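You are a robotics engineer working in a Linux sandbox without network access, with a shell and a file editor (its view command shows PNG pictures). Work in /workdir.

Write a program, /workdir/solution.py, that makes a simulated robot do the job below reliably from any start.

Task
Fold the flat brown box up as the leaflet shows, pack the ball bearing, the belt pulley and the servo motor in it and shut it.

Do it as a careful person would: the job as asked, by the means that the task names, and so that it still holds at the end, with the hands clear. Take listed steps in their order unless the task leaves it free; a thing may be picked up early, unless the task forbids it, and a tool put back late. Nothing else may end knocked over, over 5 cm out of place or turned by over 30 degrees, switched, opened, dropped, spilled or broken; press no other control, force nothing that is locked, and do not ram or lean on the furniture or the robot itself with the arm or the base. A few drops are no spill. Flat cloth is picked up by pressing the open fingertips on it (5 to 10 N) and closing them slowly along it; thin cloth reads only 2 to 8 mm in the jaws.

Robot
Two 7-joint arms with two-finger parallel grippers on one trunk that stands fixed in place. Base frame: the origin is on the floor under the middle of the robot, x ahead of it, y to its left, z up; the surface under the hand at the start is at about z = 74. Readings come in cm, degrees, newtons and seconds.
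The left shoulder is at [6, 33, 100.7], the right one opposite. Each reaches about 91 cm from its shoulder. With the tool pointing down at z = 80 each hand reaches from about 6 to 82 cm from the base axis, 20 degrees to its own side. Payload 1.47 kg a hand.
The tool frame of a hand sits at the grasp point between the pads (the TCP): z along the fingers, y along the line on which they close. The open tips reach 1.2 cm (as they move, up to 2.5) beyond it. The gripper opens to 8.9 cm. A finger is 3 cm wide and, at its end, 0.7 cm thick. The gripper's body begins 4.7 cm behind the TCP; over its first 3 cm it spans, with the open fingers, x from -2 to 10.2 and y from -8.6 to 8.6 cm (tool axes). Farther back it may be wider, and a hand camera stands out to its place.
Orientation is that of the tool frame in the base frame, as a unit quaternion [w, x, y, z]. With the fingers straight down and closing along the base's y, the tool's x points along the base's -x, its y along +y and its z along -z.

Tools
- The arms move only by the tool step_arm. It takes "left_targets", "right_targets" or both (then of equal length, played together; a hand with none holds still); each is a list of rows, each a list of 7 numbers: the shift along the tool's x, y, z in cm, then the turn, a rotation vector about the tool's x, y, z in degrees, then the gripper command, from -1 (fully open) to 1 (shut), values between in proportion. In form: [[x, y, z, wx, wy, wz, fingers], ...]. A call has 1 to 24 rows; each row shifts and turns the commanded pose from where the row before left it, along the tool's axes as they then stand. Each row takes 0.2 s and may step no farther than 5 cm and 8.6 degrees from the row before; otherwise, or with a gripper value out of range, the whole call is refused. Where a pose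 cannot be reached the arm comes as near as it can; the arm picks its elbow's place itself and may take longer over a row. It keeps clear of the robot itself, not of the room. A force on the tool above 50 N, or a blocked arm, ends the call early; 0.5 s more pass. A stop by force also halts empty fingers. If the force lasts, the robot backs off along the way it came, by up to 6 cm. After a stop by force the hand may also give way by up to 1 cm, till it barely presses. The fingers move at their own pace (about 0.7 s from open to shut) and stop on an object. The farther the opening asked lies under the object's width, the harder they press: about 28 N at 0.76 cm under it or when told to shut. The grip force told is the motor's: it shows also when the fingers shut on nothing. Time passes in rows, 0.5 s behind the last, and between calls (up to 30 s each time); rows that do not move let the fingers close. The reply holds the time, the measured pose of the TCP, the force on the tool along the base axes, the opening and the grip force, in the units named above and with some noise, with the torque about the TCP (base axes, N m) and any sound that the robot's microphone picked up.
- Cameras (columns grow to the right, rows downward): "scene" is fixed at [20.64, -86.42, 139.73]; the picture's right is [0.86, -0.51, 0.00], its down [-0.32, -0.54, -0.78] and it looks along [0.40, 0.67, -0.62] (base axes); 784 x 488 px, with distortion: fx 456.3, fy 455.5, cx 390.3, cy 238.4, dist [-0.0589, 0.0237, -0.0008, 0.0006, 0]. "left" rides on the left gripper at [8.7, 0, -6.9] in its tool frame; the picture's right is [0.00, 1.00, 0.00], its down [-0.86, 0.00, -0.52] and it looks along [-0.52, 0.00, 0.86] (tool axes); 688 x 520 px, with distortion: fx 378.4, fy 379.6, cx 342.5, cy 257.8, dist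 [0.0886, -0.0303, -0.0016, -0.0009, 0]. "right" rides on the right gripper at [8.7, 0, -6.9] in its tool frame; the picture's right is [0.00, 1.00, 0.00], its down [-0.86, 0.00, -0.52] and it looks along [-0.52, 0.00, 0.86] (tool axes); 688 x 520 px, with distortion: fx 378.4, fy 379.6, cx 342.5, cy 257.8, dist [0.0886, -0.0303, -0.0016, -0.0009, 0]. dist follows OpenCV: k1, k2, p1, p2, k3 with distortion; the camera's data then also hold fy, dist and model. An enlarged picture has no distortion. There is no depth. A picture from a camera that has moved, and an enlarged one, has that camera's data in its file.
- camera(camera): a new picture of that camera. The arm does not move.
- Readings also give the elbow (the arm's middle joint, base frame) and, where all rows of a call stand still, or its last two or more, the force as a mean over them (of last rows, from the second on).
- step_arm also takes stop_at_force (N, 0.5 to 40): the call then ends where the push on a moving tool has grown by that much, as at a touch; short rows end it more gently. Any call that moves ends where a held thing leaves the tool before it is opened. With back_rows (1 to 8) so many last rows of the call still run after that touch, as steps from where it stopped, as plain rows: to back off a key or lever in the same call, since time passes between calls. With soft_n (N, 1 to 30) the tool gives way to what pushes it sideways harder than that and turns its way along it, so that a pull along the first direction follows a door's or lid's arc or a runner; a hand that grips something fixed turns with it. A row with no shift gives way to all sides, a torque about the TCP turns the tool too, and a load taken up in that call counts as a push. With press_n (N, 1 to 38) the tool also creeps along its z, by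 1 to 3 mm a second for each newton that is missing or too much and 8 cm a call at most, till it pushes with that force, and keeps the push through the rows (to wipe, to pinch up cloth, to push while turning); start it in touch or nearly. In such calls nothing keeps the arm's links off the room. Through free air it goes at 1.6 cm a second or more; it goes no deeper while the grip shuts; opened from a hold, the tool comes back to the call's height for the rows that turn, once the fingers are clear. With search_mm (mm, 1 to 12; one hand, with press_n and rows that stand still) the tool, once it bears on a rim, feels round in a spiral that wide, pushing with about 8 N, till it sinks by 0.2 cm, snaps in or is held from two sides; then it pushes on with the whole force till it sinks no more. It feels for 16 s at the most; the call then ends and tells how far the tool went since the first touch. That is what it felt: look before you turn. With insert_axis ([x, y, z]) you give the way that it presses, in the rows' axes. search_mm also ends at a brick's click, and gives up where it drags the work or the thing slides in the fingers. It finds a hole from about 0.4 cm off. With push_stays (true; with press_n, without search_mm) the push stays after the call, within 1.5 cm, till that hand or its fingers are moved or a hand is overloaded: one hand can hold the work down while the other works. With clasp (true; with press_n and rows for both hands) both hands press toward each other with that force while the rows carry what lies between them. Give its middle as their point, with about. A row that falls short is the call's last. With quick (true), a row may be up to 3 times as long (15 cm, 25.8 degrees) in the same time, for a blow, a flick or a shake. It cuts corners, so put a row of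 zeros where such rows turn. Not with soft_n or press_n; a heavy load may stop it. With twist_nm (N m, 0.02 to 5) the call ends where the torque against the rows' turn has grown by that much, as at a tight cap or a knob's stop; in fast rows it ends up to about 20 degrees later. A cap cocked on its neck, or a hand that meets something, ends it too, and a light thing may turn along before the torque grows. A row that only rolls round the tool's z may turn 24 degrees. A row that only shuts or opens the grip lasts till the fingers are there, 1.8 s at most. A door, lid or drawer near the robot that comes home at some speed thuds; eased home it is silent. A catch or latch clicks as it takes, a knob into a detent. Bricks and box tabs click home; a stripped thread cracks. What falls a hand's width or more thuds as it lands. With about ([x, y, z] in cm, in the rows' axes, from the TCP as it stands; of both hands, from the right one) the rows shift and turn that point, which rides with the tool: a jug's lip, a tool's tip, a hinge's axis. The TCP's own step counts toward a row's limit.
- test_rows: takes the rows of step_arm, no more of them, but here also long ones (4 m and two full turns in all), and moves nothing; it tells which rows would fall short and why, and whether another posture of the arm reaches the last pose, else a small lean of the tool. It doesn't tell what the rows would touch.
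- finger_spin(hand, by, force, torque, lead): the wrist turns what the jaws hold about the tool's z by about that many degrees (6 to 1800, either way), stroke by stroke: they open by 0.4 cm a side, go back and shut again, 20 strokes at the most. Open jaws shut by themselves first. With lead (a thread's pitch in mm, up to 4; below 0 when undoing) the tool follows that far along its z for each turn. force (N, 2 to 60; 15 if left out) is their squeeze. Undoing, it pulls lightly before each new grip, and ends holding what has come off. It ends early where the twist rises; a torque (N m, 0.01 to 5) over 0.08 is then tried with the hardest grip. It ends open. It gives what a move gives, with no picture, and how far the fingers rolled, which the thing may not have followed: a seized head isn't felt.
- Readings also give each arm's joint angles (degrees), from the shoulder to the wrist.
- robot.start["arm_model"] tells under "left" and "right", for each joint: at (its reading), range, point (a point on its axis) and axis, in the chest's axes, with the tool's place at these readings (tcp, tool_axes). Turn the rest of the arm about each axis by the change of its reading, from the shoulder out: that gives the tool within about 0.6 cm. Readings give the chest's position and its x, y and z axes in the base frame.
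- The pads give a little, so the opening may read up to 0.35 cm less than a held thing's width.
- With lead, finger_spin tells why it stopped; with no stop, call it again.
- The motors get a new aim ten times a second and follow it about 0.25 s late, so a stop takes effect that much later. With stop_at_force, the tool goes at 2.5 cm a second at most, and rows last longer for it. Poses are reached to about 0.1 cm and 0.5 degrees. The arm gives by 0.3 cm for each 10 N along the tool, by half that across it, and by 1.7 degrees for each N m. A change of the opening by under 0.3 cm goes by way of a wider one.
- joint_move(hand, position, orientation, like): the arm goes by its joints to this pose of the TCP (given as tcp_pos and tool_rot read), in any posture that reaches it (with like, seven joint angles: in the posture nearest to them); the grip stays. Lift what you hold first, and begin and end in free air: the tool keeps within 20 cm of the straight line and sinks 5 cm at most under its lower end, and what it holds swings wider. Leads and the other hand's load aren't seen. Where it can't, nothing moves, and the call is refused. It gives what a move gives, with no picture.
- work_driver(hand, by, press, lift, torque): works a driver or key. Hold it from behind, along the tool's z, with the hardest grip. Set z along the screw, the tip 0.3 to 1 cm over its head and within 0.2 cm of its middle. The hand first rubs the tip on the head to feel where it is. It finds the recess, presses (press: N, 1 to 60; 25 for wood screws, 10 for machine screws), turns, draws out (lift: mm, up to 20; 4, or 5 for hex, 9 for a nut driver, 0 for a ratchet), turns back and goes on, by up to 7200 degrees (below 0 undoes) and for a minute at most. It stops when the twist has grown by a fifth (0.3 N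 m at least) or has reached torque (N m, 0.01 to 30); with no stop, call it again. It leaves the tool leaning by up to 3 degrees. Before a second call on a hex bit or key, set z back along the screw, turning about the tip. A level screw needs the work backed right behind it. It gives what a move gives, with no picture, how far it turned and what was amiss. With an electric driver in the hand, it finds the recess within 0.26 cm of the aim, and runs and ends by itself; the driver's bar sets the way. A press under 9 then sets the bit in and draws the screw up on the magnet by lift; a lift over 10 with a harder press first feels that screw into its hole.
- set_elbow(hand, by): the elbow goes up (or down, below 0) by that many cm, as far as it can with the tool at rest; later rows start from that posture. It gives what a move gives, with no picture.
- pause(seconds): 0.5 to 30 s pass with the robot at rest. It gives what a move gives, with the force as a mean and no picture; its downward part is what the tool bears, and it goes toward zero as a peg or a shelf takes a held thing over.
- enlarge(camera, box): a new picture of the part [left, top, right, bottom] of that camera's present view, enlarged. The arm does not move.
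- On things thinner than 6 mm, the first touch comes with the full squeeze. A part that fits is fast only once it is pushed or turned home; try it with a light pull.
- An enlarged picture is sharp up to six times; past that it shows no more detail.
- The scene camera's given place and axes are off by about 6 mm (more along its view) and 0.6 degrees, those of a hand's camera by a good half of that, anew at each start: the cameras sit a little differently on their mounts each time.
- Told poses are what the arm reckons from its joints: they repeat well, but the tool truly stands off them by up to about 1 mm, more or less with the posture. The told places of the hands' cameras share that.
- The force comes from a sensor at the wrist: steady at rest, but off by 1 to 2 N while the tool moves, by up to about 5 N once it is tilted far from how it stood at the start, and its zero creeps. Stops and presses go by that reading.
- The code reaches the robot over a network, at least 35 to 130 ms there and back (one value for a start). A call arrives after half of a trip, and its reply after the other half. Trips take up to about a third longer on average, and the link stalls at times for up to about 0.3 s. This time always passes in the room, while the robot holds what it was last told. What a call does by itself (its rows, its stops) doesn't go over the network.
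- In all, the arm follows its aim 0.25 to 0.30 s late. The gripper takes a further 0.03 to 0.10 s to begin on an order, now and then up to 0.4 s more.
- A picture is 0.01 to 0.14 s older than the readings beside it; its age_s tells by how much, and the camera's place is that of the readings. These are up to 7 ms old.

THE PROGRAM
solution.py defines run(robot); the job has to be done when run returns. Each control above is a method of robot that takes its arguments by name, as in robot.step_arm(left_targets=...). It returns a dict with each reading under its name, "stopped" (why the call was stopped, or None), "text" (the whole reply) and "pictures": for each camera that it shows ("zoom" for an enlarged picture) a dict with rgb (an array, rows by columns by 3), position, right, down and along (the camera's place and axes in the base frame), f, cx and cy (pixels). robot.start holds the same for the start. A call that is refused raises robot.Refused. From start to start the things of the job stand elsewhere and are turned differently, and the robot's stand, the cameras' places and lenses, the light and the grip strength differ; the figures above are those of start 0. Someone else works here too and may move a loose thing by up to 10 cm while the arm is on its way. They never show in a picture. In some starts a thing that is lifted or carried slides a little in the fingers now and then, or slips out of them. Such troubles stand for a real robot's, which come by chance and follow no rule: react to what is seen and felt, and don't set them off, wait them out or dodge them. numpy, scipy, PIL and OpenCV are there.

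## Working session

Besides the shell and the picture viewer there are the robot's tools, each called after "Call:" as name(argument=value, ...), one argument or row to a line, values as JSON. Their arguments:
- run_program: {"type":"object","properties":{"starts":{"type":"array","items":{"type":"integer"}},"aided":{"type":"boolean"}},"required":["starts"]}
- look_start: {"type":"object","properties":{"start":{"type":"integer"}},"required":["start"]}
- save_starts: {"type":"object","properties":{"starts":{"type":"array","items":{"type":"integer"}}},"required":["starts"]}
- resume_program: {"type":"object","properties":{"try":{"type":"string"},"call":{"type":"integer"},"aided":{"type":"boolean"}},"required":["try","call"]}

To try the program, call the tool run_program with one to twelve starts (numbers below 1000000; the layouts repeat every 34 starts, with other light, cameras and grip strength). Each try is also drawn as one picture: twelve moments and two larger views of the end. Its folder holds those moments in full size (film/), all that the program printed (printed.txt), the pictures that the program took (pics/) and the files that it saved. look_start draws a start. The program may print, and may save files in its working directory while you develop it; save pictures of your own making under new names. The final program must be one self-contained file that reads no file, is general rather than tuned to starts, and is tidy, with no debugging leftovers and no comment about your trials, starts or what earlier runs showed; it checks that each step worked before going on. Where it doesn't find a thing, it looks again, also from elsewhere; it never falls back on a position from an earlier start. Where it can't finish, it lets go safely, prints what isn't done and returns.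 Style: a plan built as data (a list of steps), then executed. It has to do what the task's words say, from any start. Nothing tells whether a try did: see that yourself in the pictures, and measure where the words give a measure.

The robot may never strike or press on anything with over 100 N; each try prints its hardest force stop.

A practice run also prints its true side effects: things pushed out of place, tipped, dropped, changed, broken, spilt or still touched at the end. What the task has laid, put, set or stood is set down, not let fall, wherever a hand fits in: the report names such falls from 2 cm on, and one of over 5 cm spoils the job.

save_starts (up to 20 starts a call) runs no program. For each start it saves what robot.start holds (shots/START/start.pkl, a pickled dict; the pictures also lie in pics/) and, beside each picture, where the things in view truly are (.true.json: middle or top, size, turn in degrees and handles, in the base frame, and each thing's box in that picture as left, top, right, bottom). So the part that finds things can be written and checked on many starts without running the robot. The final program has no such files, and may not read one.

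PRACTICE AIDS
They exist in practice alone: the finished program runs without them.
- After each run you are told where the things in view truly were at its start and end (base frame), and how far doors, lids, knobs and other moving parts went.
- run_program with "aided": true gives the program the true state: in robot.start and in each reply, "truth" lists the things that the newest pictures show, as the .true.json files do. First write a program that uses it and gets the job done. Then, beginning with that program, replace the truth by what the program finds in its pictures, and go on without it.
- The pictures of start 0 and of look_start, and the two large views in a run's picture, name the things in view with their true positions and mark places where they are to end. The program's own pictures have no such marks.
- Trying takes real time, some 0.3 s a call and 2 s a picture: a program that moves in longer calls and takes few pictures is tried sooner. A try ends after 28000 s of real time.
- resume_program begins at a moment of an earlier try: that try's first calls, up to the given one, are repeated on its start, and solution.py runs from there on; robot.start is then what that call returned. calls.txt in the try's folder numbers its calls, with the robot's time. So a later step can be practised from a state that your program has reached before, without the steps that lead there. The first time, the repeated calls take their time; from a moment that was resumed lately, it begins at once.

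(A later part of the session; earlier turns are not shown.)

Call:
run_program(
  starts=[163,197,231,156,190,157,145,151,139,169,166,142],
  aided=true,
)

```text
start 163: the program ran to its end; ended at 869 s after 393 calls; force stops 1, the hardest at 55 N; side effects: none; picture: runs/085_start163/film.png
truly, at the start (base frame, cm): flat brown box middle [51.0, -12.5, 74.1], turned -176.0 degrees; ball bearing middle [63.2, 18.7, 74.9], turned 99.0 degrees; flat brown box inside top [51.0, -12.7, 74.3], turned -176.0 degrees; belt pulley middle [65.4, 27.9, 74.9], turned -109.0 degrees; servo motor middle [44.2, 19.4, 74.9], turned -26.0 degrees; flat brown box right side middle [38.2, -13.5, 74.1], turned to -0.0 degrees (shut 90.0, open 0.0); flat brown box front wall middle [50.1, -1.2, 74.1], turned to -0.0 degrees (shut 90.0, open 0.0); flat brown box right front ear middle [37.4, -2.3, 74.1], turned to -0.0 degrees (shut 90.0, open 0.0); flat brown box back wall middle [51.9, -23.8, 74.1], turned to -0.0 degrees (shut 90.0, open 0.0); flat brown box right back ear middle [39.1, -24.7, 74.1], turned to 0.0 degrees (shut 90.0, open 0.0); flat brown box wall top middle [49.9, 1.8, 74.1], turned to -0.0 degrees (shut 90.0, open 0.0); flat brown box inner wall middle [49.7, 4.7, 74.1], turned to -0.0 degrees (shut 90.0, open 0.0); flat brown box left side middle [63.8, -11.5, 74.1], turned to 0.0 degrees (shut 90.0, open 0.0); flat brown box left front ear middle [62.9, -0.3, 74.1], turned to -0.0 degrees (shut 90.0, open 0.0); flat brown box left back ear middle [64.6, -22.7, 74.1], turned to 0.0 degrees (shut 90.0, open 0.0); flat brown box lid middle [52.7, -34.6, 74.1], turned to 0.0 degrees (shut 90.0, open 0.0)
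truly, at the end (base frame, cm): flat brown box middle [47.3, -5.7, 74.1], turned -172.0 degrees; servo motor middle [52.4, -3.9, 75.2], turned 6.0 degrees; flat brown box wall top middle [46.1, 2.5, 79.5], turned to 79.8 degrees (shut 90.0, open 0.0); flat brown box front wall middle [46.1, 2.9, 76.8], turned to 89.6 degrees (shut 90.0, open 0.0); flat brown box inner wall middle [46.2, 2.2, 77.0], turned to 99.3 degrees (shut 90.0, open 0.0); flat brown box lid flap middle [46.2, 1.8, 76.9], turned to 89.2 degrees (shut 90.0, open 0.0); flat brown box back wall middle [48.4, -14.3, 76.8], turned to 90.2 degrees (shut 90.0, open 0.0); flat brown box lid middle [47.3, -6.2, 79.3], turned to 91.0 degrees (shut 90.0, open 0.0); flat brown box right lid wing middle [38.1, -7.2, 77.2], turned to 100.9 degrees (shut 90.0, open 0.0); flat brown box right side middle [37.2, -7.1, 76.8], turned to 89.3 degrees (shut 90.0, open 0.0); flat brown box left lid wing middle [56.9, -4.6, 77.2], turned to 91.6 degrees (shut 90.0, open 0.0); flat brown box left side middle [57.4, -4.4, 76.8], turned to 89.3 degrees (shut 90.0, open 0.0); blue plug middle [62.6, 52.6, 74.7], turned -93.0 degrees
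truly, parts that move: flat brown box right side turns from 90 (shut) to 0 (open) degrees: -0 at the start, -0 to 146.2 on the way, 89.3 at the end; flat brown box front wall turns from 90 (shut) to 0 (open) degrees: -0 at the start, -0.1 to 93.6 on the way, 89.6 at the end; flat brown box right front ear turns from 90 (shut) to 0 (open) degrees: -0 at the start, -25.3 to 151 on the way, 89.6 at the end; flat brown box back wall turns from 90 (shut) to 0 (open) degrees: -0 at the start, -1.7 to 90.5 on the way, 90.2 at the end; flat brown box right back ear turns from 90 (shut) to 0 (open) degrees: 0 at the start, -25.3 to 152.1 on the way, 89.7 at the end; flat brown box wall top turns from 90 (shut) to 0 (open) degrees: -0 at the start, -0 to 98.4 on the way, 79.8 at the end; flat brown box inner wall turns from 90 (shut) to 0 (open) degrees: -0 at the start, -0.7 to 106.7 on the way, 99.3 at the end; flat brown box left side turns from 90 (shut) to 0 (open) degrees: 0 at the start, 0 to 139.5 on the way, 89.3 at the end

start 197: the program ran to its end; ended at 57 s after 32 calls; force stops 0; side effects: none; picture: runs/085_start197/film.png
truly, at the start (base frame, cm): flat brown box middle [51.0, -12.5, 74.1], turned -176.0 degrees; ball bearing middle [63.2, 18.8, 74.9], turned 99.0 degrees; flat brown box inside top [51.0, -12.6, 74.3], turned -176.0 degrees; belt pulley middle [65.4, 27.9, 74.9], turned -109.0 degrees; servo motor middle [44.2, 19.4, 74.9], turned -26.0 degrees; flat brown box back wall middle [51.9, -23.8, 74.1], turned to -0.0 degrees (shut 90.0, open 0.0); flat brown box left back ear middle [64.6, -22.7, 74.1], turned to 0.0 degrees (shut 90.0, open 0.0); flat brown box lid middle [52.7, -34.5, 74.1], turned to 0.0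 degrees (shut 90.0, open 0.0); flat brown box left side middle [63.8, -11.5, 74.1], turned to 0.0 degrees (shut 90.0, open 0.0); flat brown box left lid wing middle [64.5, -34.0, 74.1], turned to 0.0 degrees (shut 90.0, open 0.0); flat brown box right back ear middle [39.1, -24.7, 74.1], turned to 0.0 degrees (shut 90.0, open 0.0); flat brown box right side middle [38.2, -13.5, 74.1], turned to -0.0 degrees (shut 90.0, open 0.0); flat brown box right lid wing middle [41.0, -35.8, 74.1], turned to 0.0 degrees (shut 90.0, open 0.0); box leaflet middle [81.5, -19.0, 87.3], turned -95.0 degrees; flat brown box inner wall middle [49.7, 4.7, 74.1], turned to -0.0 degrees (shut 90.0, open 0.0); flat brown box front wall middle [50.1, -1.2, 74.1], turned to -0.0 degrees (shut 90.0, open 0.0)
truly, at the end (base frame, cm): flat brown box middle [51.0, -12.5, 74.1], turned -176.0 degrees; ball bearing middle [63.2, 18.8, 74.9], turned 99.0 degrees; flat brown box inside top [51.0, -12.6, 74.3], turned -176.0 degrees; belt pulley middle [65.4, 27.9, 74.9], turned -109.0 degrees; servo motor middle [44.2, 19.4, 74.9], turned -26.0 degrees; flat brown box inner wall middle [49.7, 4.7, 74.1], turned to -0.0 degrees (shut 90.0, open 0.0); flat brown box back wall middle [51.9, -23.8, 74.1], turned to -0.0 degrees (shut 90.0, open 0.0); flat brown box wall top middle [49.9, 1.8, 74.1], turned to -0.0 degrees (shut 90.0, open 0.0); flat brown box left side middle [63.8, -11.5, 74.1], turned to 0.0 degrees (shut 90.0, open 0.0); flat brown box left back ear middle [64.6, -22.7, 74.1], turned to 0.0 degrees (shut 90.0, open 0.0); flat brown box right side middle [38.2, -13.5, 74.1], turned to -0.0 degrees (shut 90.0, open 0.0); flat brown box front wall middle [50.1, -1.2, 74.1], turned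 to -0.0 degrees (shut 90.0, open 0.0); flat brown box right back ear middle [39.1, -24.7, 74.1], turned to 0.0 degrees (shut 90.0, open 0.0); flat brown box right front ear middle [37.4, -2.2, 74.1], turned to -0.0 degrees (shut 90.0, open 0.0); flat brown box lid middle [52.7, -34.5, 74.1], turned to 0.0 degrees (shut 90.0, open 0.0); box leaflet middle [81.5, -19.0, 87.3], turned -95.0 degrees
truly, parts that move: flat brown box back wall turns from 90 (shut) to 0 (open) degrees: -0 at the start, -0 to -0 on the way, -0 at the end; flat brown box left back ear turns from 90 (shut) to 0 (open) degrees: 0 at the start, 0 to 0 on the way, 0 at the end; flat brown box lid turns from 90 (shut) to 0 (open) degrees: 0 at the start, 0 to 0 on the way, 0 at the end; flat brown box left side turns from 90 (shut) to 0 (open) degrees: 0 at the start, 0 to 0 on the way, 0 at the end; flat brown box left lid wing turns from 90 (shut) to 0 (open) degrees: 0 at the start, 0 to 0 on the way, 0 at the end; flat brown box right back ear turns from 90 (shut) to 0 (open) degrees: 0 at the start, 0 to 0 on the way, 0 at the end; flat brown box right side turns from 90 (shut) to 0 (open) degrees: -0 at the start, -0 to -0 on the way, -0 at the end; flat brown box right lid wing turns from 90 (shut) to 0 (open) degrees: 0 at the start, 0 to 0 on the way, 0 at the end

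start 231: the program ran to its end; ended at 934 s after 423 calls; force stops 1, the hardest at 55 N; side effects: none; picture: runs/085_start231/film.png
truly, at the start (base frame, cm): flat brown box middle [51.0, -12.5, 74.1], turned -176.0 degrees; ball bearing middle [63.2, 18.7, 74.9], turned 99.0 degrees; flat brown box inside top [51.0, -12.7, 74.3], turned -176.0 degrees; belt pulley middle [65.4, 27.9, 74.9], turned -109.0 degrees; servo motor middle [44.2, 19.4, 74.9], turned -26.0 degrees; flat brown box back wall middle [51.9, -23.8, 74.1], turned to -0.0 degrees (shut 90.0, open 0.0); flat brown box left side middle [63.8, -11.5, 74.1], turned to 0.0 degrees (shut 90.0, open 0.0); flat brown box left back ear middle [64.6, -22.7, 74.1], turned to 0.0 degrees (shut 90.0, open 0.0); flat brown box front wall middle [50.1, -1.2, 74.1], turned to -0.0 degrees (shut 90.0, open 0.0); flat brown box right side middle [38.2, -13.5, 74.1], turned to -0.0 degrees (shut 90.0, open 0.0); flat brown box right back ear middle [39.1, -24.7, 74.1], turned to 0.0 degrees (shut 90.0, open 0.0); flat brown box wall top middle [49.9, 1.8, 74.1], turned to -0.0 degrees (shut 90.0, open 0.0); flat brown box left front ear middle [62.9, -0.3, 74.1], turned to -0.0 degrees (shut 90.0, open 0.0); flat brown box lid middle [52.7, -34.6, 74.1], turned to 0.0 degrees (shut 90.0, open 0.0); flat brown box right front ear middle [37.4, -2.3, 74.1], turned to -0.0 degrees (shut 90.0, open 0.0); flat brown box inner wall middle [49.7, 4.7, 74.1], turned to -0.0 degrees (shut 90.0, open 0.0)
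truly, at the end (base frame, cm): flat brown box middle [47.8, -5.6, 74.1], turned -175.0 degrees; servo motor middle [53.2, -3.9, 75.2], turned 5.0 degrees; flat brown box wall top middle [47.1, 2.8, 79.5], turned to 80.2 degrees (shut 90.0, open 0.0); flat brown box front wall middle [47.0, 3.1, 76.8], turned to 89.5 degrees (shut 90.0, open 0.0); flat brown box inner wall middle [47.1, 2.4, 77.0], turned to 98.9 degrees (shut 90.0, open 0.0); flat brown box lid flap middle [47.1, 2.1, 76.8], turned to 88.8 degrees (shut 90.0, open 0.0); flat brown box back wall middle [48.5, -14.2, 76.8], turned to 90.1 degrees (shut 90.0, open 0.0); flat brown box lid middle [47.8, -6.0, 79.2], turned to 91.4 degrees (shut 90.0, open 0.0); flat brown box right lid wing middle [38.5, -6.5, 77.2], turned to 101.1 degrees (shut 90.0, open 0.0); flat brown box right side middle [37.6, -6.4, 76.8], turned to 89.4 degrees (shut 90.0, open 0.0); flat brown box left lid wing middle [57.4, -4.9, 77.2], turned to 92.3 degrees (shut 90.0, open 0.0); flat brown box left side middle [57.9, -4.7, 76.8], turned to 89.4 degrees (shut 90.0, open 0.0)
truly, parts that move: flat brown box back wall turns from 90 (shut) to 0 (open) degrees: -0 at the start, -1.8 to 90.5 on the way, 90.1 at the end; flat brown box left side turns from 90 (shut) to 0 (open) degrees: 0 at the start, 0 to 139.8 on the way, 89.4 at the end; flat brown box left back ear turns from 90 (shut) to 0 (open) degrees: 0 at the start, -9.8 to 152.1 on the way, 89.7 at the end; flat brown box front wall turns from 90 (shut) to 0 (open) degrees: -0 at the start, -0 to 90.5 on the way, 89.5 at the end; flat brown box right side turns from 90 (shut) to 0 (open) degrees: -0 at the start, -0 to 145.4 on the way, 89.4 at the end; flat brown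 box right back ear turns from 90 (shut) to 0 (open) degrees: 0 at the start, -23.1 to 151.6 on the way, 89.7 at the end; flat brown box wall top turns from 90 (shut) to 0 (open) degrees: -0 at the start, -0 to 98.1 on the way, 80.2 at the end; flat brown box left front ear turns from 90 (shut) to 0 (open) degrees: -0 at the start, -9.8 to 152.3 on the way, 89.6 at the end

start 156: the program ran to its end; ended at 842 s after 376 calls; force stops 0; side effects: none; picture: runs/085_start156/film.png
truly, at the start (base frame, cm): flat brown box middle [52.1, -4.8, 74.1], turned -169.0 degrees; ball bearing middle [45.6, 31.4, 74.9], turned -138.0 degrees; flat brown box inside top [52.1, -5.0, 74.3], turned -169.0 degrees; belt pulley middle [61.4, 25.9, 74.9], turned -3.0 degrees; servo motor middle [42.8, 21.8, 74.9], turned -125.0 degrees; flat brown box front wall middle [49.9, 6.3, 74.1], turned to -0.0 degrees (shut 90.0, open 0.0); flat brown box right side middle [39.5, -7.3, 74.1], turned to 0.0 degrees (shut 90.0, open 0.0); blue plug middle [57.5, 57.6, 74.7], turned -93.0 degrees; flat brown box wall top middle [49.3, 9.2, 74.1], turned to -0.0 degrees (shut 90.0, open 0.0); flat brown box right front ear middle [37.4, 3.8, 74.1], turned to -0.0 degrees (shut 90.0, open 0.0); flat brown box back wall middle [54.2, -16.0, 74.1], turned to -0.0 degrees (shut 90.0, open 0.0); flat brown box inner wall middle [48.8, 12.1, 74.1], turned to -0.0 degrees (shut 90.0, open 0.0); flat brown box left side middle [64.7, -2.4, 74.1], turned to 0.0 degrees (shut 90.0, open 0.0); flat brown box right back ear middle [41.7, -18.3, 74.1], turned to 0.0 degrees (shut 90.0, open 0.0); flat brown box left front ear middle [62.5, 8.6, 74.1], turned to -0.0 degrees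 (shut 90.0, open 0.0); flat brown box left back ear middle [66.8, -13.4, 74.1], turned to 0.0 degrees (shut 90.0, open 0.0)
truly, at the end (base frame, cm): flat brown box middle [50.2, -5.9, 74.1], turned 180.0 degrees; servo motor middle [55.7, -4.9, 75.2], turned -90.0 degrees; flat brown box wall top middle [50.2, 2.5, 79.5], turned to 80.7 degrees (shut 90.0, open 0.0); flat brown box front wall middle [50.2, 2.8, 76.8], turned to 89.5 degrees (shut 90.0, open 0.0); flat brown box inner wall middle [50.2, 2.1, 77.0], turned to 98.5 degrees (shut 90.0, open 0.0); flat brown box lid flap middle [50.2, 1.8, 77.0], turned to 89.5 degrees (shut 90.0, open 0.0); flat brown box back wall middle [50.2, -14.5, 76.8], turned to 90.2 degrees (shut 90.0, open 0.0); flat brown box lid middle [50.2, -6.4, 79.3], turned to 90.8 degrees (shut 90.0, open 0.0); flat brown box right lid wing middle [40.7, -6.1, 77.3], turned to 93.1 degrees (shut 90.0, open 0.0); flat brown box right side middle [40.1, -5.9, 76.8], turned to 89.3 degrees (shut 90.0, open 0.0); flat brown box left lid wing middle [59.9, -6.1, 77.2], turned to 92.5 degrees (shut 90.0, open 0.0); flat brown box left side middle [60.4, -5.9, 76.8], turned to 89.3 degrees (shut 90.0, open 0.0); blue plug middle [57.5, 57.6, 74.7], turned -93.0 degrees
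truly, parts that move: flat brown box front wall turns from 90 (shut) to 0 (open) degrees: -0 at the start, -0.9 to 94.3 on the way, 89.5 at the end; flat brown box right side turns from 90 (shut) to 0 (open) degrees: 0 at the start, 0 to 145.5 on the way, 89.3 at the end; flat brown box wall top turns from 90 (shut) to 0 (open) degrees: -0 at the start, -0 to 98.7 on the way, 80.7 at the end; flat brown box right front ear turns from 90 (shut) to 0 (open) degrees: -0 at the start, -23.3 to 152 on the way, 89.6 at the end; flat brown box back wall turns from 90 (shut) to 0 (open) degrees: -0 at the start, -1.8 to 90.5 on the way, 90.2 at the end; flat brown box inner wall turns from 90 (shut) to 0 (open) degrees: -0 at the start, -0 to 107.4 on the way, 98.5 at the end; flat brown box left side turns from 90 (shut) to 0 (open) degrees: 0 at the start, 0 to 140 on the way, 89.3 at the end; flat brown box right back ear turns from 90 (shut) to 0 (open) degrees: 0 at the start, -23.3 to 152 on the way, 89.7 at the end

start 190: the program ran to its end; ended at 844 s after 376 calls; force stops 0; side effects: none; picture: runs/085_start190/film.png
truly, at the start (base frame, cm): flat brown box middle [52.1, -4.9, 74.1], turned -169.0 degrees; ball bearing middle [45.6, 31.4, 74.9], turned -138.0 degrees; flat brown box inside top [52.1, -5.0, 74.3], turned -169.0 degrees; belt pulley middle [61.4, 25.9, 74.9], turned -3.0 degrees; servo motor middle [42.8, 21.8, 74.9], turned -125.0 degrees; flat brown box right side middle [39.5, -7.3, 74.1], turned to 0.0 degrees (shut 90.0, open 0.0); flat brown box right front ear middle [37.4, 3.7, 74.1], turned to -0.0 degrees (shut 90.0, open 0.0); flat brown box right back ear middle [41.6, -18.3, 74.1], turned to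 0.0 degrees (shut 90.0, open 0.0); flat brown box front wall middle [49.9, 6.3, 74.1], turned to -0.0 degrees (shut 90.0, open 0.0); flat brown box wall top middle [49.3, 9.2, 74.1], turned to -0.0 degrees (shut 90.0, open 0.0); flat brown box back wall middle [54.2, -16.0, 74.1], turned to -0.0 degrees (shut 90.0, open 0.0); flat brown box inner wall middle [48.8, 12.1, 74.1], turned to -0.0 degrees (shut 90.0, open 0.0); flat brown box right lid wing middle [44.8, -29.2, 74.1], turned to 0.0 degrees (shut 90.0, open 0.0); flat brown box left side middle [64.7, -2.4, 74.1], turned to 0.0 degrees (shut 90.0, open 0.0); flat brown box lid middle [56.3, -26.6, 74.1], turned to 0.0 degrees (shut 90.0, open 0.0); flat brown box left front ear middle [62.5, 8.6, 74.1], turned to -0.0 degrees (shut 90.0, open 0.0)
truly, at the end (base frame, cm): flat brown box middle [50.4, -5.9, 74.1], turned 179.0 degrees; servo motor middle [55.9, -4.8, 75.2], turned -91.0 degrees; flat brown box wall top middle [50.5, 2.5, 79.5], turned to 80.5 degrees (shut 90.0, open 0.0); flat brown box front wall middle [50.5, 2.8, 76.8], turned to 89.5 degrees (shut 90.0, open 0.0); flat brown box inner wall middle [50.5, 2.1, 77.0], turned to 98.7 degrees (shut 90.0, open 0.0); flat brown box lid flap middle [50.5, 1.7, 77.0], turned to 89.4 degrees (shut 90.0, open 0.0); flat brown box back wall middle [50.2, -14.5, 76.8], turned to 90.1 degrees (shut 90.0, open 0.0); flat brown box lid middle [50.4, -6.4, 79.3], turned to 90.8 degrees (shut 90.0, open 0.0); flat brown box right lid wing middle [40.8, -5.9, 77.3], turned to 93.2 degrees (shut 90.0, open 0.0); flat brown box right side middle [40.2, -5.7, 76.8], turned to 89.3 degrees (shut 90.0, open 0.0); flat brown box left lid wing middle [60.0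, -6.2, 77.3], turned to 92.2 degrees (shut 90.0, open 0.0); flat brown box left side middle [60.5, -6.1, 76.8], turned to 89.3 degrees (shut 90.0, open 0.0); blue plug middle [57.6, 57.6, 74.7], turned -93.0 degrees
truly, parts that move: flat brown box right side turns from 90 (shut) to 0 (open) degrees: 0 at the start, 0 to 146.2 on the way, 89.3 at the end; flat brown box right front ear turns from 90 (shut) to 0 (open) degrees: -0 at the start, -25.2 to 151.6 on the way, 89.6 at the end; flat brown box right back ear turns from 90 (shut) to 0 (open) degrees: 0 at the start, -25.1 to 151.6 on the way, 89.7 at the end; flat brown box front wall turns from 90 (shut) to 0 (open) degrees: -0 at the start, -0.1 to 93.3 on the way, 89.5 at the end; flat brown box wall top turns from 90 (shut) to 0 (open) degrees: -0 at the start, -0 to 97.3 on the way, 80.5 at the end; flat brown box back wall turns from 90 (shut) to 0 (open) degrees: -0 at the start, -1.8 to 90.5 on the way, 90.1 at the end; flat brown box inner wall turns from 90 (shut) to 0 (open) degrees: -0 at the start, -0 to 107.3 on the way, 98.7 at the end; flat brown box right lid wing turns from 90 (shut) to 0 (open) degrees: 0 at the start, 0 to 172 on the way, 93.2 at the end

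start 157: the program ran to its end; ended at 944 s after 414 calls; force stops 0; side effects: none; picture: runs/085_start157/film.png
truly, at the start (base frame, cm): flat brown box middle [65.5, -15.4, 74.1], turned 162.0 degrees; ball bearing middle [62.2, 8.6, 74.9], turned 17.0 degrees; flat brown box inside top [65.5, -15.5, 74.3], turned 162.0 degrees; belt pulley middle [69.8, 11.7, 74.9], turned 42.0 degrees; servo motor middle [53.3, 11.2, 74.9], turned 61.0 degrees; flat brown box right back ear middle [49.9, -22.2, 74.1], turned to 0.0 degrees (shut 90.0, open 0.0); flat brown box right side middle [53.3, -11.5, 74.1], turned to 0.0 degrees (shut 90.0, open 0.0); flat brown box right lid wing middle [47.5, -33.2, 74.1], turned to 0.0 degrees (shut 90.0, open 0.0); flat brown box back wall middle [62.1, -26.2, 74.1], turned to -0.0 degrees (shut 90.0, open 0.0); flat brown box right front ear middle [56.7, -0.8, 74.1], turned to -0.0 degrees (shut 90.0, open 0.0); flat brown box lid middle [58.8, -36.5, 74.1], turned to 0.0 degrees (shut 90.0, open 0.0); flat brown box front wall middle [69.0, -4.6, 74.1], turned to -0.0 degrees (shut 90.0, open 0.0); flat brown box lid flap middle [55.6, -46.3, 74.1], turned to 0.0 degrees (shut 90.0, open 0.0); flat brown box wall top middle [69.9, -1.7, 74.1], turned to -0.0 degrees (shut 90.0, open 0.0)
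truly, at the end (base frame, cm): flat brown box middle [54.9, -5.8, 74.1], turned 179.0 degrees; servo motor middle [60.6, -4.8, 75.2], turned 89.0 degrees; flat brown box wall top middle [55.0, 2.6, 79.5], turned to 80.4 degrees (shut 90.0, open 0.0); flat brown box front wall middle [55.0, 2.9, 76.8], turned to 89.5 degrees (shut 90.0, open 0.0); flat brown box inner wall middle [55.0, 2.2, 77.0], turned to 98.7 degrees (shut 90.0, open 0.0); flat brown box lid flap middle [55.0, 1.8, 76.9], turned to 89.0 degrees (shut 90.0, open 0.0); flat brown box back wall middle [54.8, -14.4, 76.8], turned to 90.1 degrees (shut 90.0, open 0.0); flat brown box lid middle [54.9, -6.3, 79.3], turned to 91.2 degrees (shut 90.0, open 0.0); flat brown box right lid wing middle [45.3, -5.9, 77.2], turned to 93.4 degrees (shut 90.0, open 0.0); flat brown box right side middle [44.7, -5.7, 76.8], turned to 89.4 degrees (shut 90.0, open 0.0); blue plug middle [72.6, 42.6, 74.7], turned -93.0 degrees; flat brown box left lid wing middle [64.5, -6.1, 77.2], turned to 92.7 degrees (shut 90.0, open 0.0); flat brown box left side middle [65.1, -5.9, 76.8], turned to 89.4 degrees (shut 90.0, open 0.0)
truly, parts that move: flat brown box right back ear turns from 90 (shut) to 0 (open) degrees: 0 at the start, -22.4 to 151.3 on the way, 89.7 at the end; flat brown box right side turns from 90 (shut) to 0 (open) degrees: 0 at the start, 0 to 145.1 on the way, 89.4 at the end; flat brown box right lid wing turns from 90 (shut) to 0 (open) degrees: 0 at the start, -2.3 to 172 on the way, 93.4 at the end; flat brown box back wall turns from 90 (shut) to 0 (open) degrees: -0 at the start, -1.7 to 90.5 on the way, 90.1 at the end; flat brown box right front ear turns from 90 (shut) to 0 (open) degrees: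 -0 at the start, -22.4 to 151.4 on the way, 89.6 at the end; flat brown box lid turns from 90 (shut) to 0 (open) degrees: 0 at the start, -0.5 to 91.2 on the way, 91.2 at the end; flat brown box front wall turns from 90 (shut) to 0 (open) degrees: -0 at the start, -0.1 to 94.5 on the way, 89.5 at the end; flat brown box lid flap turns from 90 (shut) to 0 (open) degrees: 0 at the start, 0 to 110.5 on the way, 89 at the end

start 145: the program ran to its end; ended at 934 s after 424 calls; force stops 0; side effects: none; picture: runs/085_start145/film.png
truly, at the start (base frame, cm): flat brown box middle [61.6, -28.5, 74.1], turned 169.0 degrees; ball bearing middle [47.9, 4.5, 74.9], turned 59.0 degrees; flat brown box inside top [61.6, -28.6, 74.3], turned 169.0 degrees; belt pulley middle [74.6, -3.2, 74.9], turned 158.0 degrees; servo motor middle [45.0, -9.2, 74.9], turned 97.0 degrees; flat brown box right side middle [49.0, -26.1, 74.1], turned to 0.0 degrees (shut 90.0, open 0.0); flat brown box right back ear middle [46.9, -37.1, 74.1], turned to 0.0 degrees (shut 90.0, open 0.0); flat brown box right front ear middle [51.1, -15.0, 74.1], turned to -0.0 degrees (shut 90.0, open 0.0); flat brown box inner wall middle [64.8, -11.5, 74.1], turned to -0.0 degrees (shut 90.0, open 0.0); flat brown box right lid wing middle [45.8, -48.3, 74.1], turned to 0.0 degrees (shut 90.0, open 0.0); flat brown box wall top middle [64.3, -14.4, 74.1], turned to -0.0 degrees (shut 90.0, open 0.0); flat brown box front wall middle [63.7, -17.3, 74.1], turned to -0.0 degrees (shut 90.0, open 0.0); flat brown box back wall middle [59.5, -39.6, 74.1], turned to -0.0 degrees (shut 90.0, open 0.0); blue plug middle [62.6, 37.6, 74.7], turned -93.0 degrees; flat brown box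 lid middle [57.4, -50.2, 74.1], turned to 0.0 degrees (shut 90.0, open 0.0)
truly, at the end (base frame, cm): flat brown box middle [51.3, -6.1, 74.1], turned 179.0 degrees; ball bearing middle [45.5, -4.9, 75.2], turned 89.0 degrees; servo motor middle [56.5, -4.9, 75.2], turned 90.0 degrees; flat brown box wall top middle [51.4, 2.3, 79.5], turned to 81.0 degrees (shut 90.0, open 0.0); flat brown box front wall middle [51.4, 2.6, 76.8], turned to 89.5 degrees (shut 90.0, open 0.0); flat brown box inner wall middle [51.4, 1.9, 77.0], turned to 98.2 degrees (shut 90.0, open 0.0); flat brown box lid flap middle [51.4, 1.6, 76.9], turned to 89.0 degrees (shut 90.0, open 0.0); flat brown box left front ear middle [58.6, 2.2, 76.8], turned to 89.6 degrees (shut 90.0, open 0.0); flat brown box back wall middle [51.2, -14.7, 76.8], turned to 90.1 degrees (shut 90.0, open 0.0); flat brown box lid middle [51.3, -6.5, 79.3], turned to 91.2 degrees (shut 90.0, open 0.0); flat brown box right lid wing middle [41.7, -6.2, 77.2], turned to 93.1 degrees (shut 90.0, open 0.0); flat brown box right side middle [41.1, -6.0, 76.8], turned to 89.3 degrees (shut 90.0, open 0.0); flat brown box left side middle [61.5, -6.1, 76.8], turned to 89.3 degrees (shut 90.0, open 0.0)
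truly, parts that move: flat brown box right side turns from 90 (shut) to 0 (open) degrees: 0 at the start, 0 to 145.8 on the way, 89.3 at the end; flat brown box right back ear turns from 90 (shut) to 0 (open) degrees: 0 at the start, -24.1 to 152.6 on the way, 89.7 at the end; flat brown box right front ear turns from 90 (shut) to 0 (open) degrees: -0 at the start, -24.2 to 151.8 on the way, 89.6 at the end; flat brown box inner wall turns from 90 (shut) to 0 (open) degrees: -0 at the start, -0 to 106.7 on the way, 98.2 at the end; flat brown box right lid wing turns from 90 (shut) to 0 (open) degrees: 0 at the start, 0 to 172 on the way, 93.1 at the end; flat brown box wall top turns from 90 (shut) to 0 (open) degrees: -0 at the start, -0 to 98.1 on the way, 81 at the end; flat brown box front wall turns from 90 (shut) to 0 (open) degrees: -0 at the start, -0.1 to 93.4 on the way, 89.5 at the end; flat brown box back wall turns from 90 (shut) to 0 (open) degrees: -0 at the start, -1.8 to 90.5 on the way, 90.1 at the end

start 151: the program ran to its end; ended at 942 s after 422 calls; force stops 0; side effects: none; picture: runs/085_start151/film.png
truly, at the start (base frame, cm): flat brown box middle [55.0, -31.2, 74.1], turned -165.0 degrees; ball bearing middle [41.4, 2.2, 74.9], turned 178.0 degrees; flat brown box inside top [55.0, -31.4, 74.3], turned -165.0 degrees; belt pulley middle [56.1, 2.6, 74.9], turned -135.0 degrees; servo motor middle [50.6, -4.6, 74.9], turned 169.0 degrees; flat brown box right side middle [42.6, -34.5, 74.1], turned to 0.0 degrees (shut 90.0, open 0.0); flat brown box inner wall middle [50.6, -14.6, 74.1], turned to -0.0 degrees (shut 90.0, open 0.0); flat brown box right back ear middle [45.5, -45.4, 74.1], turned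 to 0.0 degrees (shut 90.0, open 0.0); flat brown box right front ear middle [39.7, -23.6, 74.1], turned to -0.0 degrees (shut 90.0, open 0.0); flat brown box wall top middle [51.3, -17.4, 74.1], turned to -0.0 degrees (shut 90.0, open 0.0); flat brown box front wall middle [52.1, -20.3, 74.1], turned to -0.0 degrees (shut 90.0, open 0.0); flat brown box back wall middle [57.9, -42.2, 74.1], turned to -0.0 degrees (shut 90.0, open 0.0); flat brown box right lid wing middle [49.4, -56.0, 74.1], turned to 0.0 degrees (shut 90.0, open 0.0); flat brown box left front ear middle [64.5, -17.1, 74.1], turned to -0.0 degrees (shut 90.0, open 0.0); flat brown box lid middle [60.7, -52.6, 74.1], turned to 0.0 degrees (shut 90.0, open 0.0); flat brown box left side middle [67.4, -27.9, 74.1], turned to 0.0 degrees (shut 90.0, open 0.0)
truly, at the end (base frame, cm): flat brown box middle [51.3, -5.9, 74.1], turned 180.0 degrees; ball bearing middle [45.6, -4.8, 75.2], turned -152.0 degrees; servo motor middle [56.8, -5.0, 75.2], turned 179.0 degrees; blue plug middle [57.6, 37.6, 74.7], turned -93.0 degrees; flat brown box wall top middle [51.4, 2.5, 79.5], turned to 80.6 degrees (shut 90.0, open 0.0); flat brown box front wall middle [51.4, 2.8, 76.8], turned to 89.5 degrees (shut 90.0, open 0.0); flat brown box inner wall middle [51.4, 2.1, 77.0], turned to 98.5 degrees (shut 90.0, open 0.0); flat brown box lid flap middle [51.4, 1.7, 77.1], turned to 89.1 degrees (shut 90.0, open 0.0); flat brown box left front ear middle [58.6, 2.4, 76.8], turned to 89.6 degrees (shut 90.0, open 0.0); flat brown box back wall middle [51.3, -14.5, 76.8], turned to 89.6 degrees (shut 90.0, open 0.0); flat brown box lid middle [51.3, -6.4, 79.4], turned to 91.0 degrees (shut 90.0, open 0.0);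 flat brown box right lid wing middle [41.7, -6.0, 77.3], turned to 92.8 degrees (shut 90.0, open 0.0); flat brown box right side middle [41.1, -5.8, 76.8], turned to 89.3 degrees (shut 90.0, open 0.0); flat brown box left lid wing middle [61.0, -6.2, 77.3], turned to 91.7 degrees (shut 90.0, open 0.0); flat brown box left side middle [61.5, -6.0, 76.8], turned to 89.3 degrees (shut 90.0, open 0.0)
truly, parts that move: flat brown box right side turns from 90 (shut) to 0 (open) degrees: 0 at the start, 0 to 145.6 on the way, 89.3 at the end; flat brown box inner wall turns from 90 (shut) to 0 (open) degrees: -0 at the start, -0 to 109 on the way, 98.5 at the end; flat brown box right back ear turns from 90 (shut) to 0 (open) degrees: 0 at the start, -23.6 to 151.3 on the way, 89.6 at the end; flat brown box right front ear turns from 90 (shut) to 0 (open) degrees: -0 at the start, -23.6 to 151.9 on the way, 89.6 at the end; flat brown box wall top turns from 90 (shut) to 0 (open) degrees: -0 at the start, -0 to 98.4 on the way, 80.6 at the end; flat brown box front wall turns from 90 (shut) to 0 (open) degrees: -0 at the start, -0 to 94.6 on the way, 89.5 at the end; flat brown box back wall turns from 90 (shut) to 0 (open) degrees: -0 at the start, -1.7 to 90.5 on the way, 89.6 at the end; flat brown box right lid wing turns from 90 (shut) to 0 (open) degrees: 0 at the start, 0 to 172 on the way, 92.8 at the end

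start 139: the program ran to its end; ended at 920 s after 411 calls; force stops 0; side effects: none; picture: runs/085_start139/film.png
truly, at the start (base frame, cm): flat brown box middle [48.9, 6.3, 74.1], turned 140.0 degrees; ball bearing middle [71.7, 21.0, 74.9], turned -12.0 degrees; flat brown box inside top [48.7, 6.2, 74.3], turned 140.0 degrees; belt pulley middle [46.1, 30.3, 74.9], turned -75.0 degrees; servo motor middle [38.4, 26.1, 74.9], turned -154.0 degrees; flat brown box back wall middle [41.6, -2.4, 74.1], turned to -0.0 degrees (shut 90.0, open 0.0); flat brown box left back ear middle [51.5, -10.5, 74.1], turned to 0.0 degrees (shut 90.0, open 0.0); flat brown box left side middle [58.7, -1.9, 74.1], turned to -0.0 degrees (shut 90.0, open 0.0); blue plug middle [57.6, 52.6, 74.7], turned -93.0 degrees; flat brown box lid middle [34.7, -10.7, 74.1], turned to -0.0 degrees (shut 90.0, open 0.0); flat brown box right back ear middle [31.8, 5.8, 74.1], turned to 0.0 degrees (shut 90.0, open 0.0); flat brown box right side middle [39.0, 14.5, 74.1], turned to 0.0 degrees (shut 90.0, open 0.0); flat brown box front wall middle [56.1, 15.0, 74.1], turned to -0.0 degrees (shut 90.0, open 0.0); flat brown box left lid wing middle [43.6, -18.5, 74.1], turned to 0.0 degrees (shut 90.0, open 0.0); flat brown box left front ear middle [65.9, 6.8, 74.1], turned to -0.0 degrees (shut 90.0, open 0.0); flat brown box right lid wing middle [25.5, -3.5, 74.1], turned to 0.0 degrees (shut 90.0, open 0.0)
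truly, at the end (base frame, cm): servo motor middle [56.7, -5.1, 75.2], turned -180.0 degrees; flat brown box wall top middle [51.2, 2.3, 79.5], turned to 80.3 degrees (shut 90.0, open 0.0); flat brown box front wall middle [51.2, 2.6, 76.8], turned to 89.5 degrees (shut 90.0, open 0.0); flat brown box inner wall middle [51.2, 1.9, 77.0], turned to 98.9 degrees (shut 90.0, open 0.0); flat brown box lid flap middle [51.2, 1.5, 77.0], turned to 88.5 degrees (shut 90.0, open 0.0); flat brown box back wall middle [51.2, -14.8, 76.8], turned to 89.2 degrees (shut 90.0, open 0.0); flat brown box lid middle [51.2, -6.7, 79.3], turned to 91.6 degrees (shut 90.0, open 0.0); blue plug middle [57.6, 52.6, 74.7], turned -93.0 degrees; flat brown box right lid wing middle [41.6, -6.3, 77.3], turned to 93.2 degrees (shut 90.0, open 0.0); flat brown box right side middle [41.0, -6.1, 76.8], turned to 89.3 degrees (shut 90.0, open 0.0); flat brown box left side middle [61.4, -6.1, 76.8], turned to 89.3 degrees (shut 90.0, open 0.0)
truly, parts that move: flat brown box back wall turns from 90 (shut) to 0 (open) degrees: -0 at the start, -1.8 to 90.5 on the way, 89.2 at the end; flat brown box left back ear turns from 90 (shut) to 0 (open) degrees: 0 at the start, -10.4 to 152 on the way, 89.6 at the end; flat brown box left side turns from 90 (shut) to 0 (open) degrees: -0 at the start, -0 to 140.2 on the way, 89.3 at the end; flat brown box lid turns from 90 (shut) to 0 (open) degrees: -0 at the start, -0.5 to 91.6 on the way, 91.6 at the end; flat brown box right back ear turns from 90 (shut) to 0 (open) degrees: 0 at the start, -24.3 to 151.9 on the way, 89.6 at the end; flat brown box right side turns from 90 (shut) to 0 (open) degrees: 0 at the start, 0 to 145.9 on the way, 89.3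 at the end; flat brown box front wall turns from 90 (shut) to 0 (open) degrees: -0 at the start, -0.4 to 94.2 on the way, 89.5 at the end; flat brown box left lid wing turns from 90 (shut) to 0 (open) degrees: 0 at the start, 0 to 172 on the way, 92.8 at the end

start 169: the program ran to its end; ended at 892 s after 393 calls; force stops 0; side effects: none; picture: runs/085_start169/film.png
truly, at the start (base frame, cm): flat brown box middle [51.9, -5.7, 74.1], turned -178.0 degrees; ball bearing middle [52.3, 27.3, 74.9], turned -26.0 degrees; flat brown box inside top [51.9, -5.9, 74.3], turned -178.0 degrees; belt pulley middle [38.0, 10.6, 74.9], turned 73.0 degrees; servo motor middle [62.2, 21.6, 74.9], turned 162.0 degrees; flat brown box right side middle [39.1, -6.1, 74.1], turned to 0.0 degrees (shut 90.0, open 0.0); flat brown box right back ear middle [39.5, -17.4, 74.1], turned to 0.0 degrees (shut 90.0, open 0.0); flat brown box back wall middle [52.2, -17.0, 74.1], turned to -0.0 degrees (shut 90.0, open 0.0); flat brown box right front ear middle [38.7, 5.1, 74.1], turned to -0.0 degrees (shut 90.0, open 0.0); flat brown box front wall middle [51.5, 5.6, 74.1], turned to -0.0 degrees (shut 90.0, open 0.0); flat brown box wall top middle [51.4, 8.6, 74.1], turned to -0.0 degrees (shut 90.0, open 0.0); flat brown box left side middle [64.7, -5.3, 74.1], turned to 0.0 degrees (shut 90.0, open 0.0); flat brown box inner wall middle [51.3, 11.5, 74.1], turned to -0.0 degrees (shut 90.0, open 0.0); flat brown box lid middle [52.6, -27.8, 74.1], turned to 0.0 degrees (shut 90.0, open 0.0); flat brown box right lid wing middle [40.9, -28.6, 74.1], turned to 0.0 degrees (shut 90.0, open 0.0); flat brown box left back ear middle [65.0, -16.6, 74.1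], turned to 0.0 degrees (shut 90.0, open 0.0)
truly, at the end (base frame, cm): flat brown box middle [51.3, -6.1, 74.1], turned 179.0 degrees; servo motor middle [57.0, -5.1, 75.2], turned 179.0 degrees; flat brown box wall top middle [51.5, 2.3, 79.5], turned to 81.0 degrees (shut 90.0, open 0.0); flat brown box front wall middle [51.5, 2.6, 76.8], turned to 89.5 degrees (shut 90.0, open 0.0); flat brown box inner wall middle [51.5, 1.9, 76.9], turned to 98.1 degrees (shut 90.0, open 0.0); flat brown box lid flap middle [51.4, 1.6, 76.9], turned to 89.2 degrees (shut 90.0, open 0.0); flat brown box back wall middle [51.2, -14.7, 76.8], turned to 90.1 degrees (shut 90.0, open 0.0); flat brown box lid middle [51.3, -6.5, 79.3], turned to 91.1 degrees (shut 90.0, open 0.0); flat brown box right lid wing middle [41.7, -6.1, 77.2], turned to 93.1 degrees (shut 90.0, open 0.0); flat brown box right side middle [41.2, -5.9, 76.8], turned to 89.3 degrees (shut 90.0, open 0.0); flat brown box left lid wing middle [60.9, -6.4, 77.2], turned to 92.5 degrees (shut 90.0, open 0.0); flat brown box left side middle [61.5, -6.2, 76.8], turned to 89.3 degrees (shut 90.0, open 0.0)
truly, parts that move: flat brown box right side turns from 90 (shut) to 0 (open) degrees: 0 at the start, 0 to 145.4 on the way, 89.3 at the end; flat brown box right back ear turns from 90 (shut) to 0 (open) degrees: 0 at the start, -23.2 to 151.5 on the way, 89.7 at the end; flat brown box back wall turns from 90 (shut) to 0 (open) degrees: -0 at the start, -1.9 to 90.5 on the way, 90.1 at the end; flat brown box right front ear turns from 90 (shut) to 0 (open) degrees: -0 at the start, -23.3 to 151.4 on the way, 89.6 at the end; flat brown box front wall turns from 90 (shut) to 0 (open) degrees: -0 at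 the start, -0 to 94.3 on the way, 89.5 at the end; flat brown box wall top turns from 90 (shut) to 0 (open) degrees: -0 at the start, -0 to 98.3 on the way, 81 at the end; flat brown box left side turns from 90 (shut) to 0 (open) degrees: 0 at the start, 0 to 139.4 on the way, 89.3 at the end; flat brown box inner wall turns from 90 (shut) to 0 (open) degrees: -0 at the start, -0 to 106.9 on the way, 98.1 at the end

start 166: the program ran to its end; ended at 863 s after 396 calls; force stops 0; side effects: none; picture: runs/085_start166/film.png
truly, at the start (base frame, cm): flat brown box middle [59.0, -8.6, 74.1], turned 152.0 degrees; ball bearing middle [50.8, 26.8, 74.9], turned 87.0 degrees; flat brown box inside top [58.9, -8.8, 74.3], turned 152.0 degrees; belt pulley middle [64.0, 18.9, 74.9], turned 65.0 degrees; servo motor middle [74.2, 10.8, 74.9], turned -25.0 degrees; flat brown box right back ear middle [42.4, -12.6, 74.1], turned to 0.0 degrees (shut 90.0, open 0.0); flat brown box right side middle [47.6, -2.7, 74.1], turned to 0.0 degrees (shut 90.0, open 0.0); flat brown box right lid wing middle [38.1, -23.0, 74.1], turned to 0.0 degrees (shut 90.0, open 0.0); flat brown box back wall middle [53.7, -18.6, 74.1], turned to -0.0 degrees (shut 90.0, open 0.0); flat brown box right front ear middle [52.9, 7.3, 74.1], turned to -0.0 degrees (shut 90.0, open 0.0); flat brown box lid middle [48.7, -28.2, 74.1], turned to 0.0 degrees (shut 90.0, open 0.0); flat brown box front wall middle [64.3, 1.4, 74.1], turned to -0.0 degrees (shut 90.0, open 0.0); flat brown box lid flap middle [43.9, -37.4, 74.1], turned to 0.0 degrees (shut 90.0, open 0.0); flat brown box wall top middle [65.6, 4.0, 74.1], turned to -0.0 degrees (shut 90.0, open 0.0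)
truly, at the end (base frame, cm): flat brown box middle [51.4, -6.0, 74.1], turned 179.0 degrees; servo motor middle [56.5, -5.0, 75.2], turned -2.0 degrees; flat brown box wall top middle [51.5, 2.4, 79.5], turned to 80.5 degrees (shut 90.0, open 0.0); flat brown box front wall middle [51.5, 2.7, 76.8], turned to 89.5 degrees (shut 90.0, open 0.0); flat brown box inner wall middle [51.5, 2.0, 77.0], turned to 98.6 degrees (shut 90.0, open 0.0); flat brown box lid flap middle [51.5, 1.7, 76.9], turned to 89.2 degrees (shut 90.0, open 0.0); flat brown box back wall middle [51.3, -14.6, 76.8], turned to 90.1 degrees (shut 90.0, open 0.0); flat brown box lid middle [51.4, -6.5, 79.3], turned to 91.0 degrees (shut 90.0, open 0.0); flat brown box right lid wing middle [41.8, -6.1, 77.2], turned to 92.6 degrees (shut 90.0, open 0.0); flat brown box right side middle [41.2, -5.9, 76.8], turned to 89.3 degrees (shut 90.0, open 0.0); flat brown box left lid wing middle [61.0, -6.3, 77.2], turned to 91.6 degrees (shut 90.0, open 0.0); flat brown box left side middle [61.6, -6.1, 76.8], turned to 89.3 degrees (shut 90.0, open 0.0)
truly, parts that move: flat brown box right back ear turns from 90 (shut) to 0 (open) degrees: 0 at the start, -23.9 to 151.6 on the way, 89.7 at the end; flat brown box right side turns from 90 (shut) to 0 (open) degrees: 0 at the start, 0 to 145.7 on the way, 89.3 at the end; flat brown box right lid wing turns from 90 (shut) to 0 (open) degrees: 0 at the start, 0 to 172 on the way, 92.6 at the end; flat brown box back wall turns from 90 (shut) to 0 (open) degrees: -0 at the start, -1.7 to 90.5 on the way, 90.1 at the end; flat brown box right front ear turns from 90 (shut) to 0 (open) degrees: -0 at the start, -24 to 152.1 on the way, 89.6 at the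 end; flat brown box lid turns from 90 (shut) to 0 (open) degrees: 0 at the start, -0.5 to 91 on the way, 91 at the end; flat brown box front wall turns from 90 (shut) to 0 (open) degrees: -0 at the start, -0.1 to 93.3 on the way, 89.5 at the end; flat brown box lid flap turns from 90 (shut) to 0 (open) degrees: 0 at the start, 0 to 110.5 on the way, 89.2 at the end

start 142: the program ran to its end; ended at 890 s after 396 calls; force stops 0; side effects: none; picture: runs/085_start142/film.png
truly, at the start (base frame, cm): flat brown box middle [62.6, -17.9, 74.1], turned 159.0 degrees; ball bearing middle [53.2, 5.1, 74.9], turned -88.0 degrees; flat brown box inside top [62.6, -18.1, 74.3], turned 159.0 degrees; belt pulley middle [60.4, 23.0, 74.9], turned 95.0 degrees; servo motor middle [62.7, 12.1, 74.9], turned 19.0 degrees; flat brown box back wall middle [58.6, -28.5, 74.1], turned to -0.0 degrees (shut 90.0, open 0.0); flat brown box right side middle [50.6, -13.4, 74.1], turned to 0.0 degrees (shut 90.0, open 0.0); flat brown box right back ear middle [46.7, -23.9, 74.1], turned to 0.0 degrees (shut 90.0, open 0.0); flat brown box left side middle [74.6, -22.4, 74.1], turned to 0.0 degrees (shut 90.0, open 0.0); flat brown box left back ear middle [70.6, -33.0, 74.1], turned to 0.0 degrees (shut 90.0, open 0.0); flat brown box front wall middle [66.6, -7.3, 74.1], turned to -0.0 degrees (shut 90.0, open 0.0); flat brown box lid middle [54.8, -38.6, 74.1], turned to -0.0 degrees (shut 90.0, open 0.0); flat brown box wall top middle [67.7, -4.5, 74.1], turned to -0.0 degrees (shut 90.0, open 0.0); flat brown box right front ear middle [54.6, -2.8, 74.1], turned to -0.0 degrees (shut 90.0, open 0.0); flat brown box right lid wing middle [43.7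, -34.7, 74.1], turned to 0.0 degrees (shut 90.0, open 0.0); flat brown box left front ear middle [78.6, -11.9, 74.1], turned to -0.0 degrees (shut 90.0, open 0.0)
truly, at the end (base frame, cm): flat brown box middle [51.4, -5.9, 74.1], turned 179.0 degrees; ball bearing middle [46.0, -4.8, 75.2], turned -75.0 degrees; belt pulley middle [51.7, -7.2, 75.2], turned 108.0 degrees; servo motor middle [57.0, -4.9, 75.2], turned -1.0 degrees; flat brown box wall top middle [51.5, 2.5, 79.5], turned to 81.0 degrees (shut 90.0, open 0.0); flat brown box front wall middle [51.5, 2.8, 76.8], turned to 89.5 degrees (shut 90.0, open 0.0); flat brown box inner wall middle [51.5, 2.1, 77.0], turned to 98.2 degrees (shut 90.0, open 0.0); flat brown box lid flap middle [51.5, 1.7, 76.9], turned to 89.1 degrees (shut 90.0, open 0.0); flat brown box left front ear middle [58.7, 2.3, 76.8], turned to 89.6 degrees (shut 90.0, open 0.0); flat brown box back wall middle [51.2, -14.5, 76.8], turned to 90.1 degrees (shut 90.0, open 0.0); flat brown box lid middle [51.4, -6.4, 79.3], turned to 91.1 degrees (shut 90.0, open 0.0); flat brown box right lid wing middle [41.8, -5.9, 77.2], turned to 93.0 degrees (shut 90.0, open 0.0); flat brown box right side middle [41.2, -5.7, 76.8], turned to 89.3 degrees (shut 90.0, open 0.0); flat brown box left lid wing middle [61.0, -6.2, 77.2], turned to 93.0 degrees (shut 90.0, open 0.0); flat brown box left side middle [61.5, -6.0, 76.8], turned to 89.3 degrees (shut 90.0, open 0.0)
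truly, parts that move: flat brown box back wall turns from 90 (shut) to 0 (open) degrees: -0 at the start, -1.8 to 90.5 on the way, 90.1 at the end; flat brown box right side turns from 90 (shut) to 0 (open) degrees: 0 at the start, 0 to 144.7 on the way, 89.3 at the end; flat brown box right back ear turns from 90 (shut) to 0 (open) degrees: 0 at the start, -21.4 to 151.9 on the way, 89.7 at the end; flat brown box left side turns from 90 (shut) to 0 (open) degrees: 0 at the start, 0 to 139.7 on the way, 89.3 at the end; flat brown box left back ear turns from 90 (shut) to 0 (open) degrees: 0 at the start, -9.5 to 151.8 on the way, 89.7 at the end; flat brown box front wall turns from 90 (shut) to 0 (open) degrees: -0 at the start, -0 to 94.4 on the way, 89.5 at the end; flat brown box lid turns from 90 (shut) to 0 (open) degrees: -0 at the start, -0.5 to 91.1 on the way, 91.1 at the end; flat brown box wall top turns from 90 (shut) to 0 (open) degrees: -0 at the start, -0 to 98.1 on the way, 81 at the end
```

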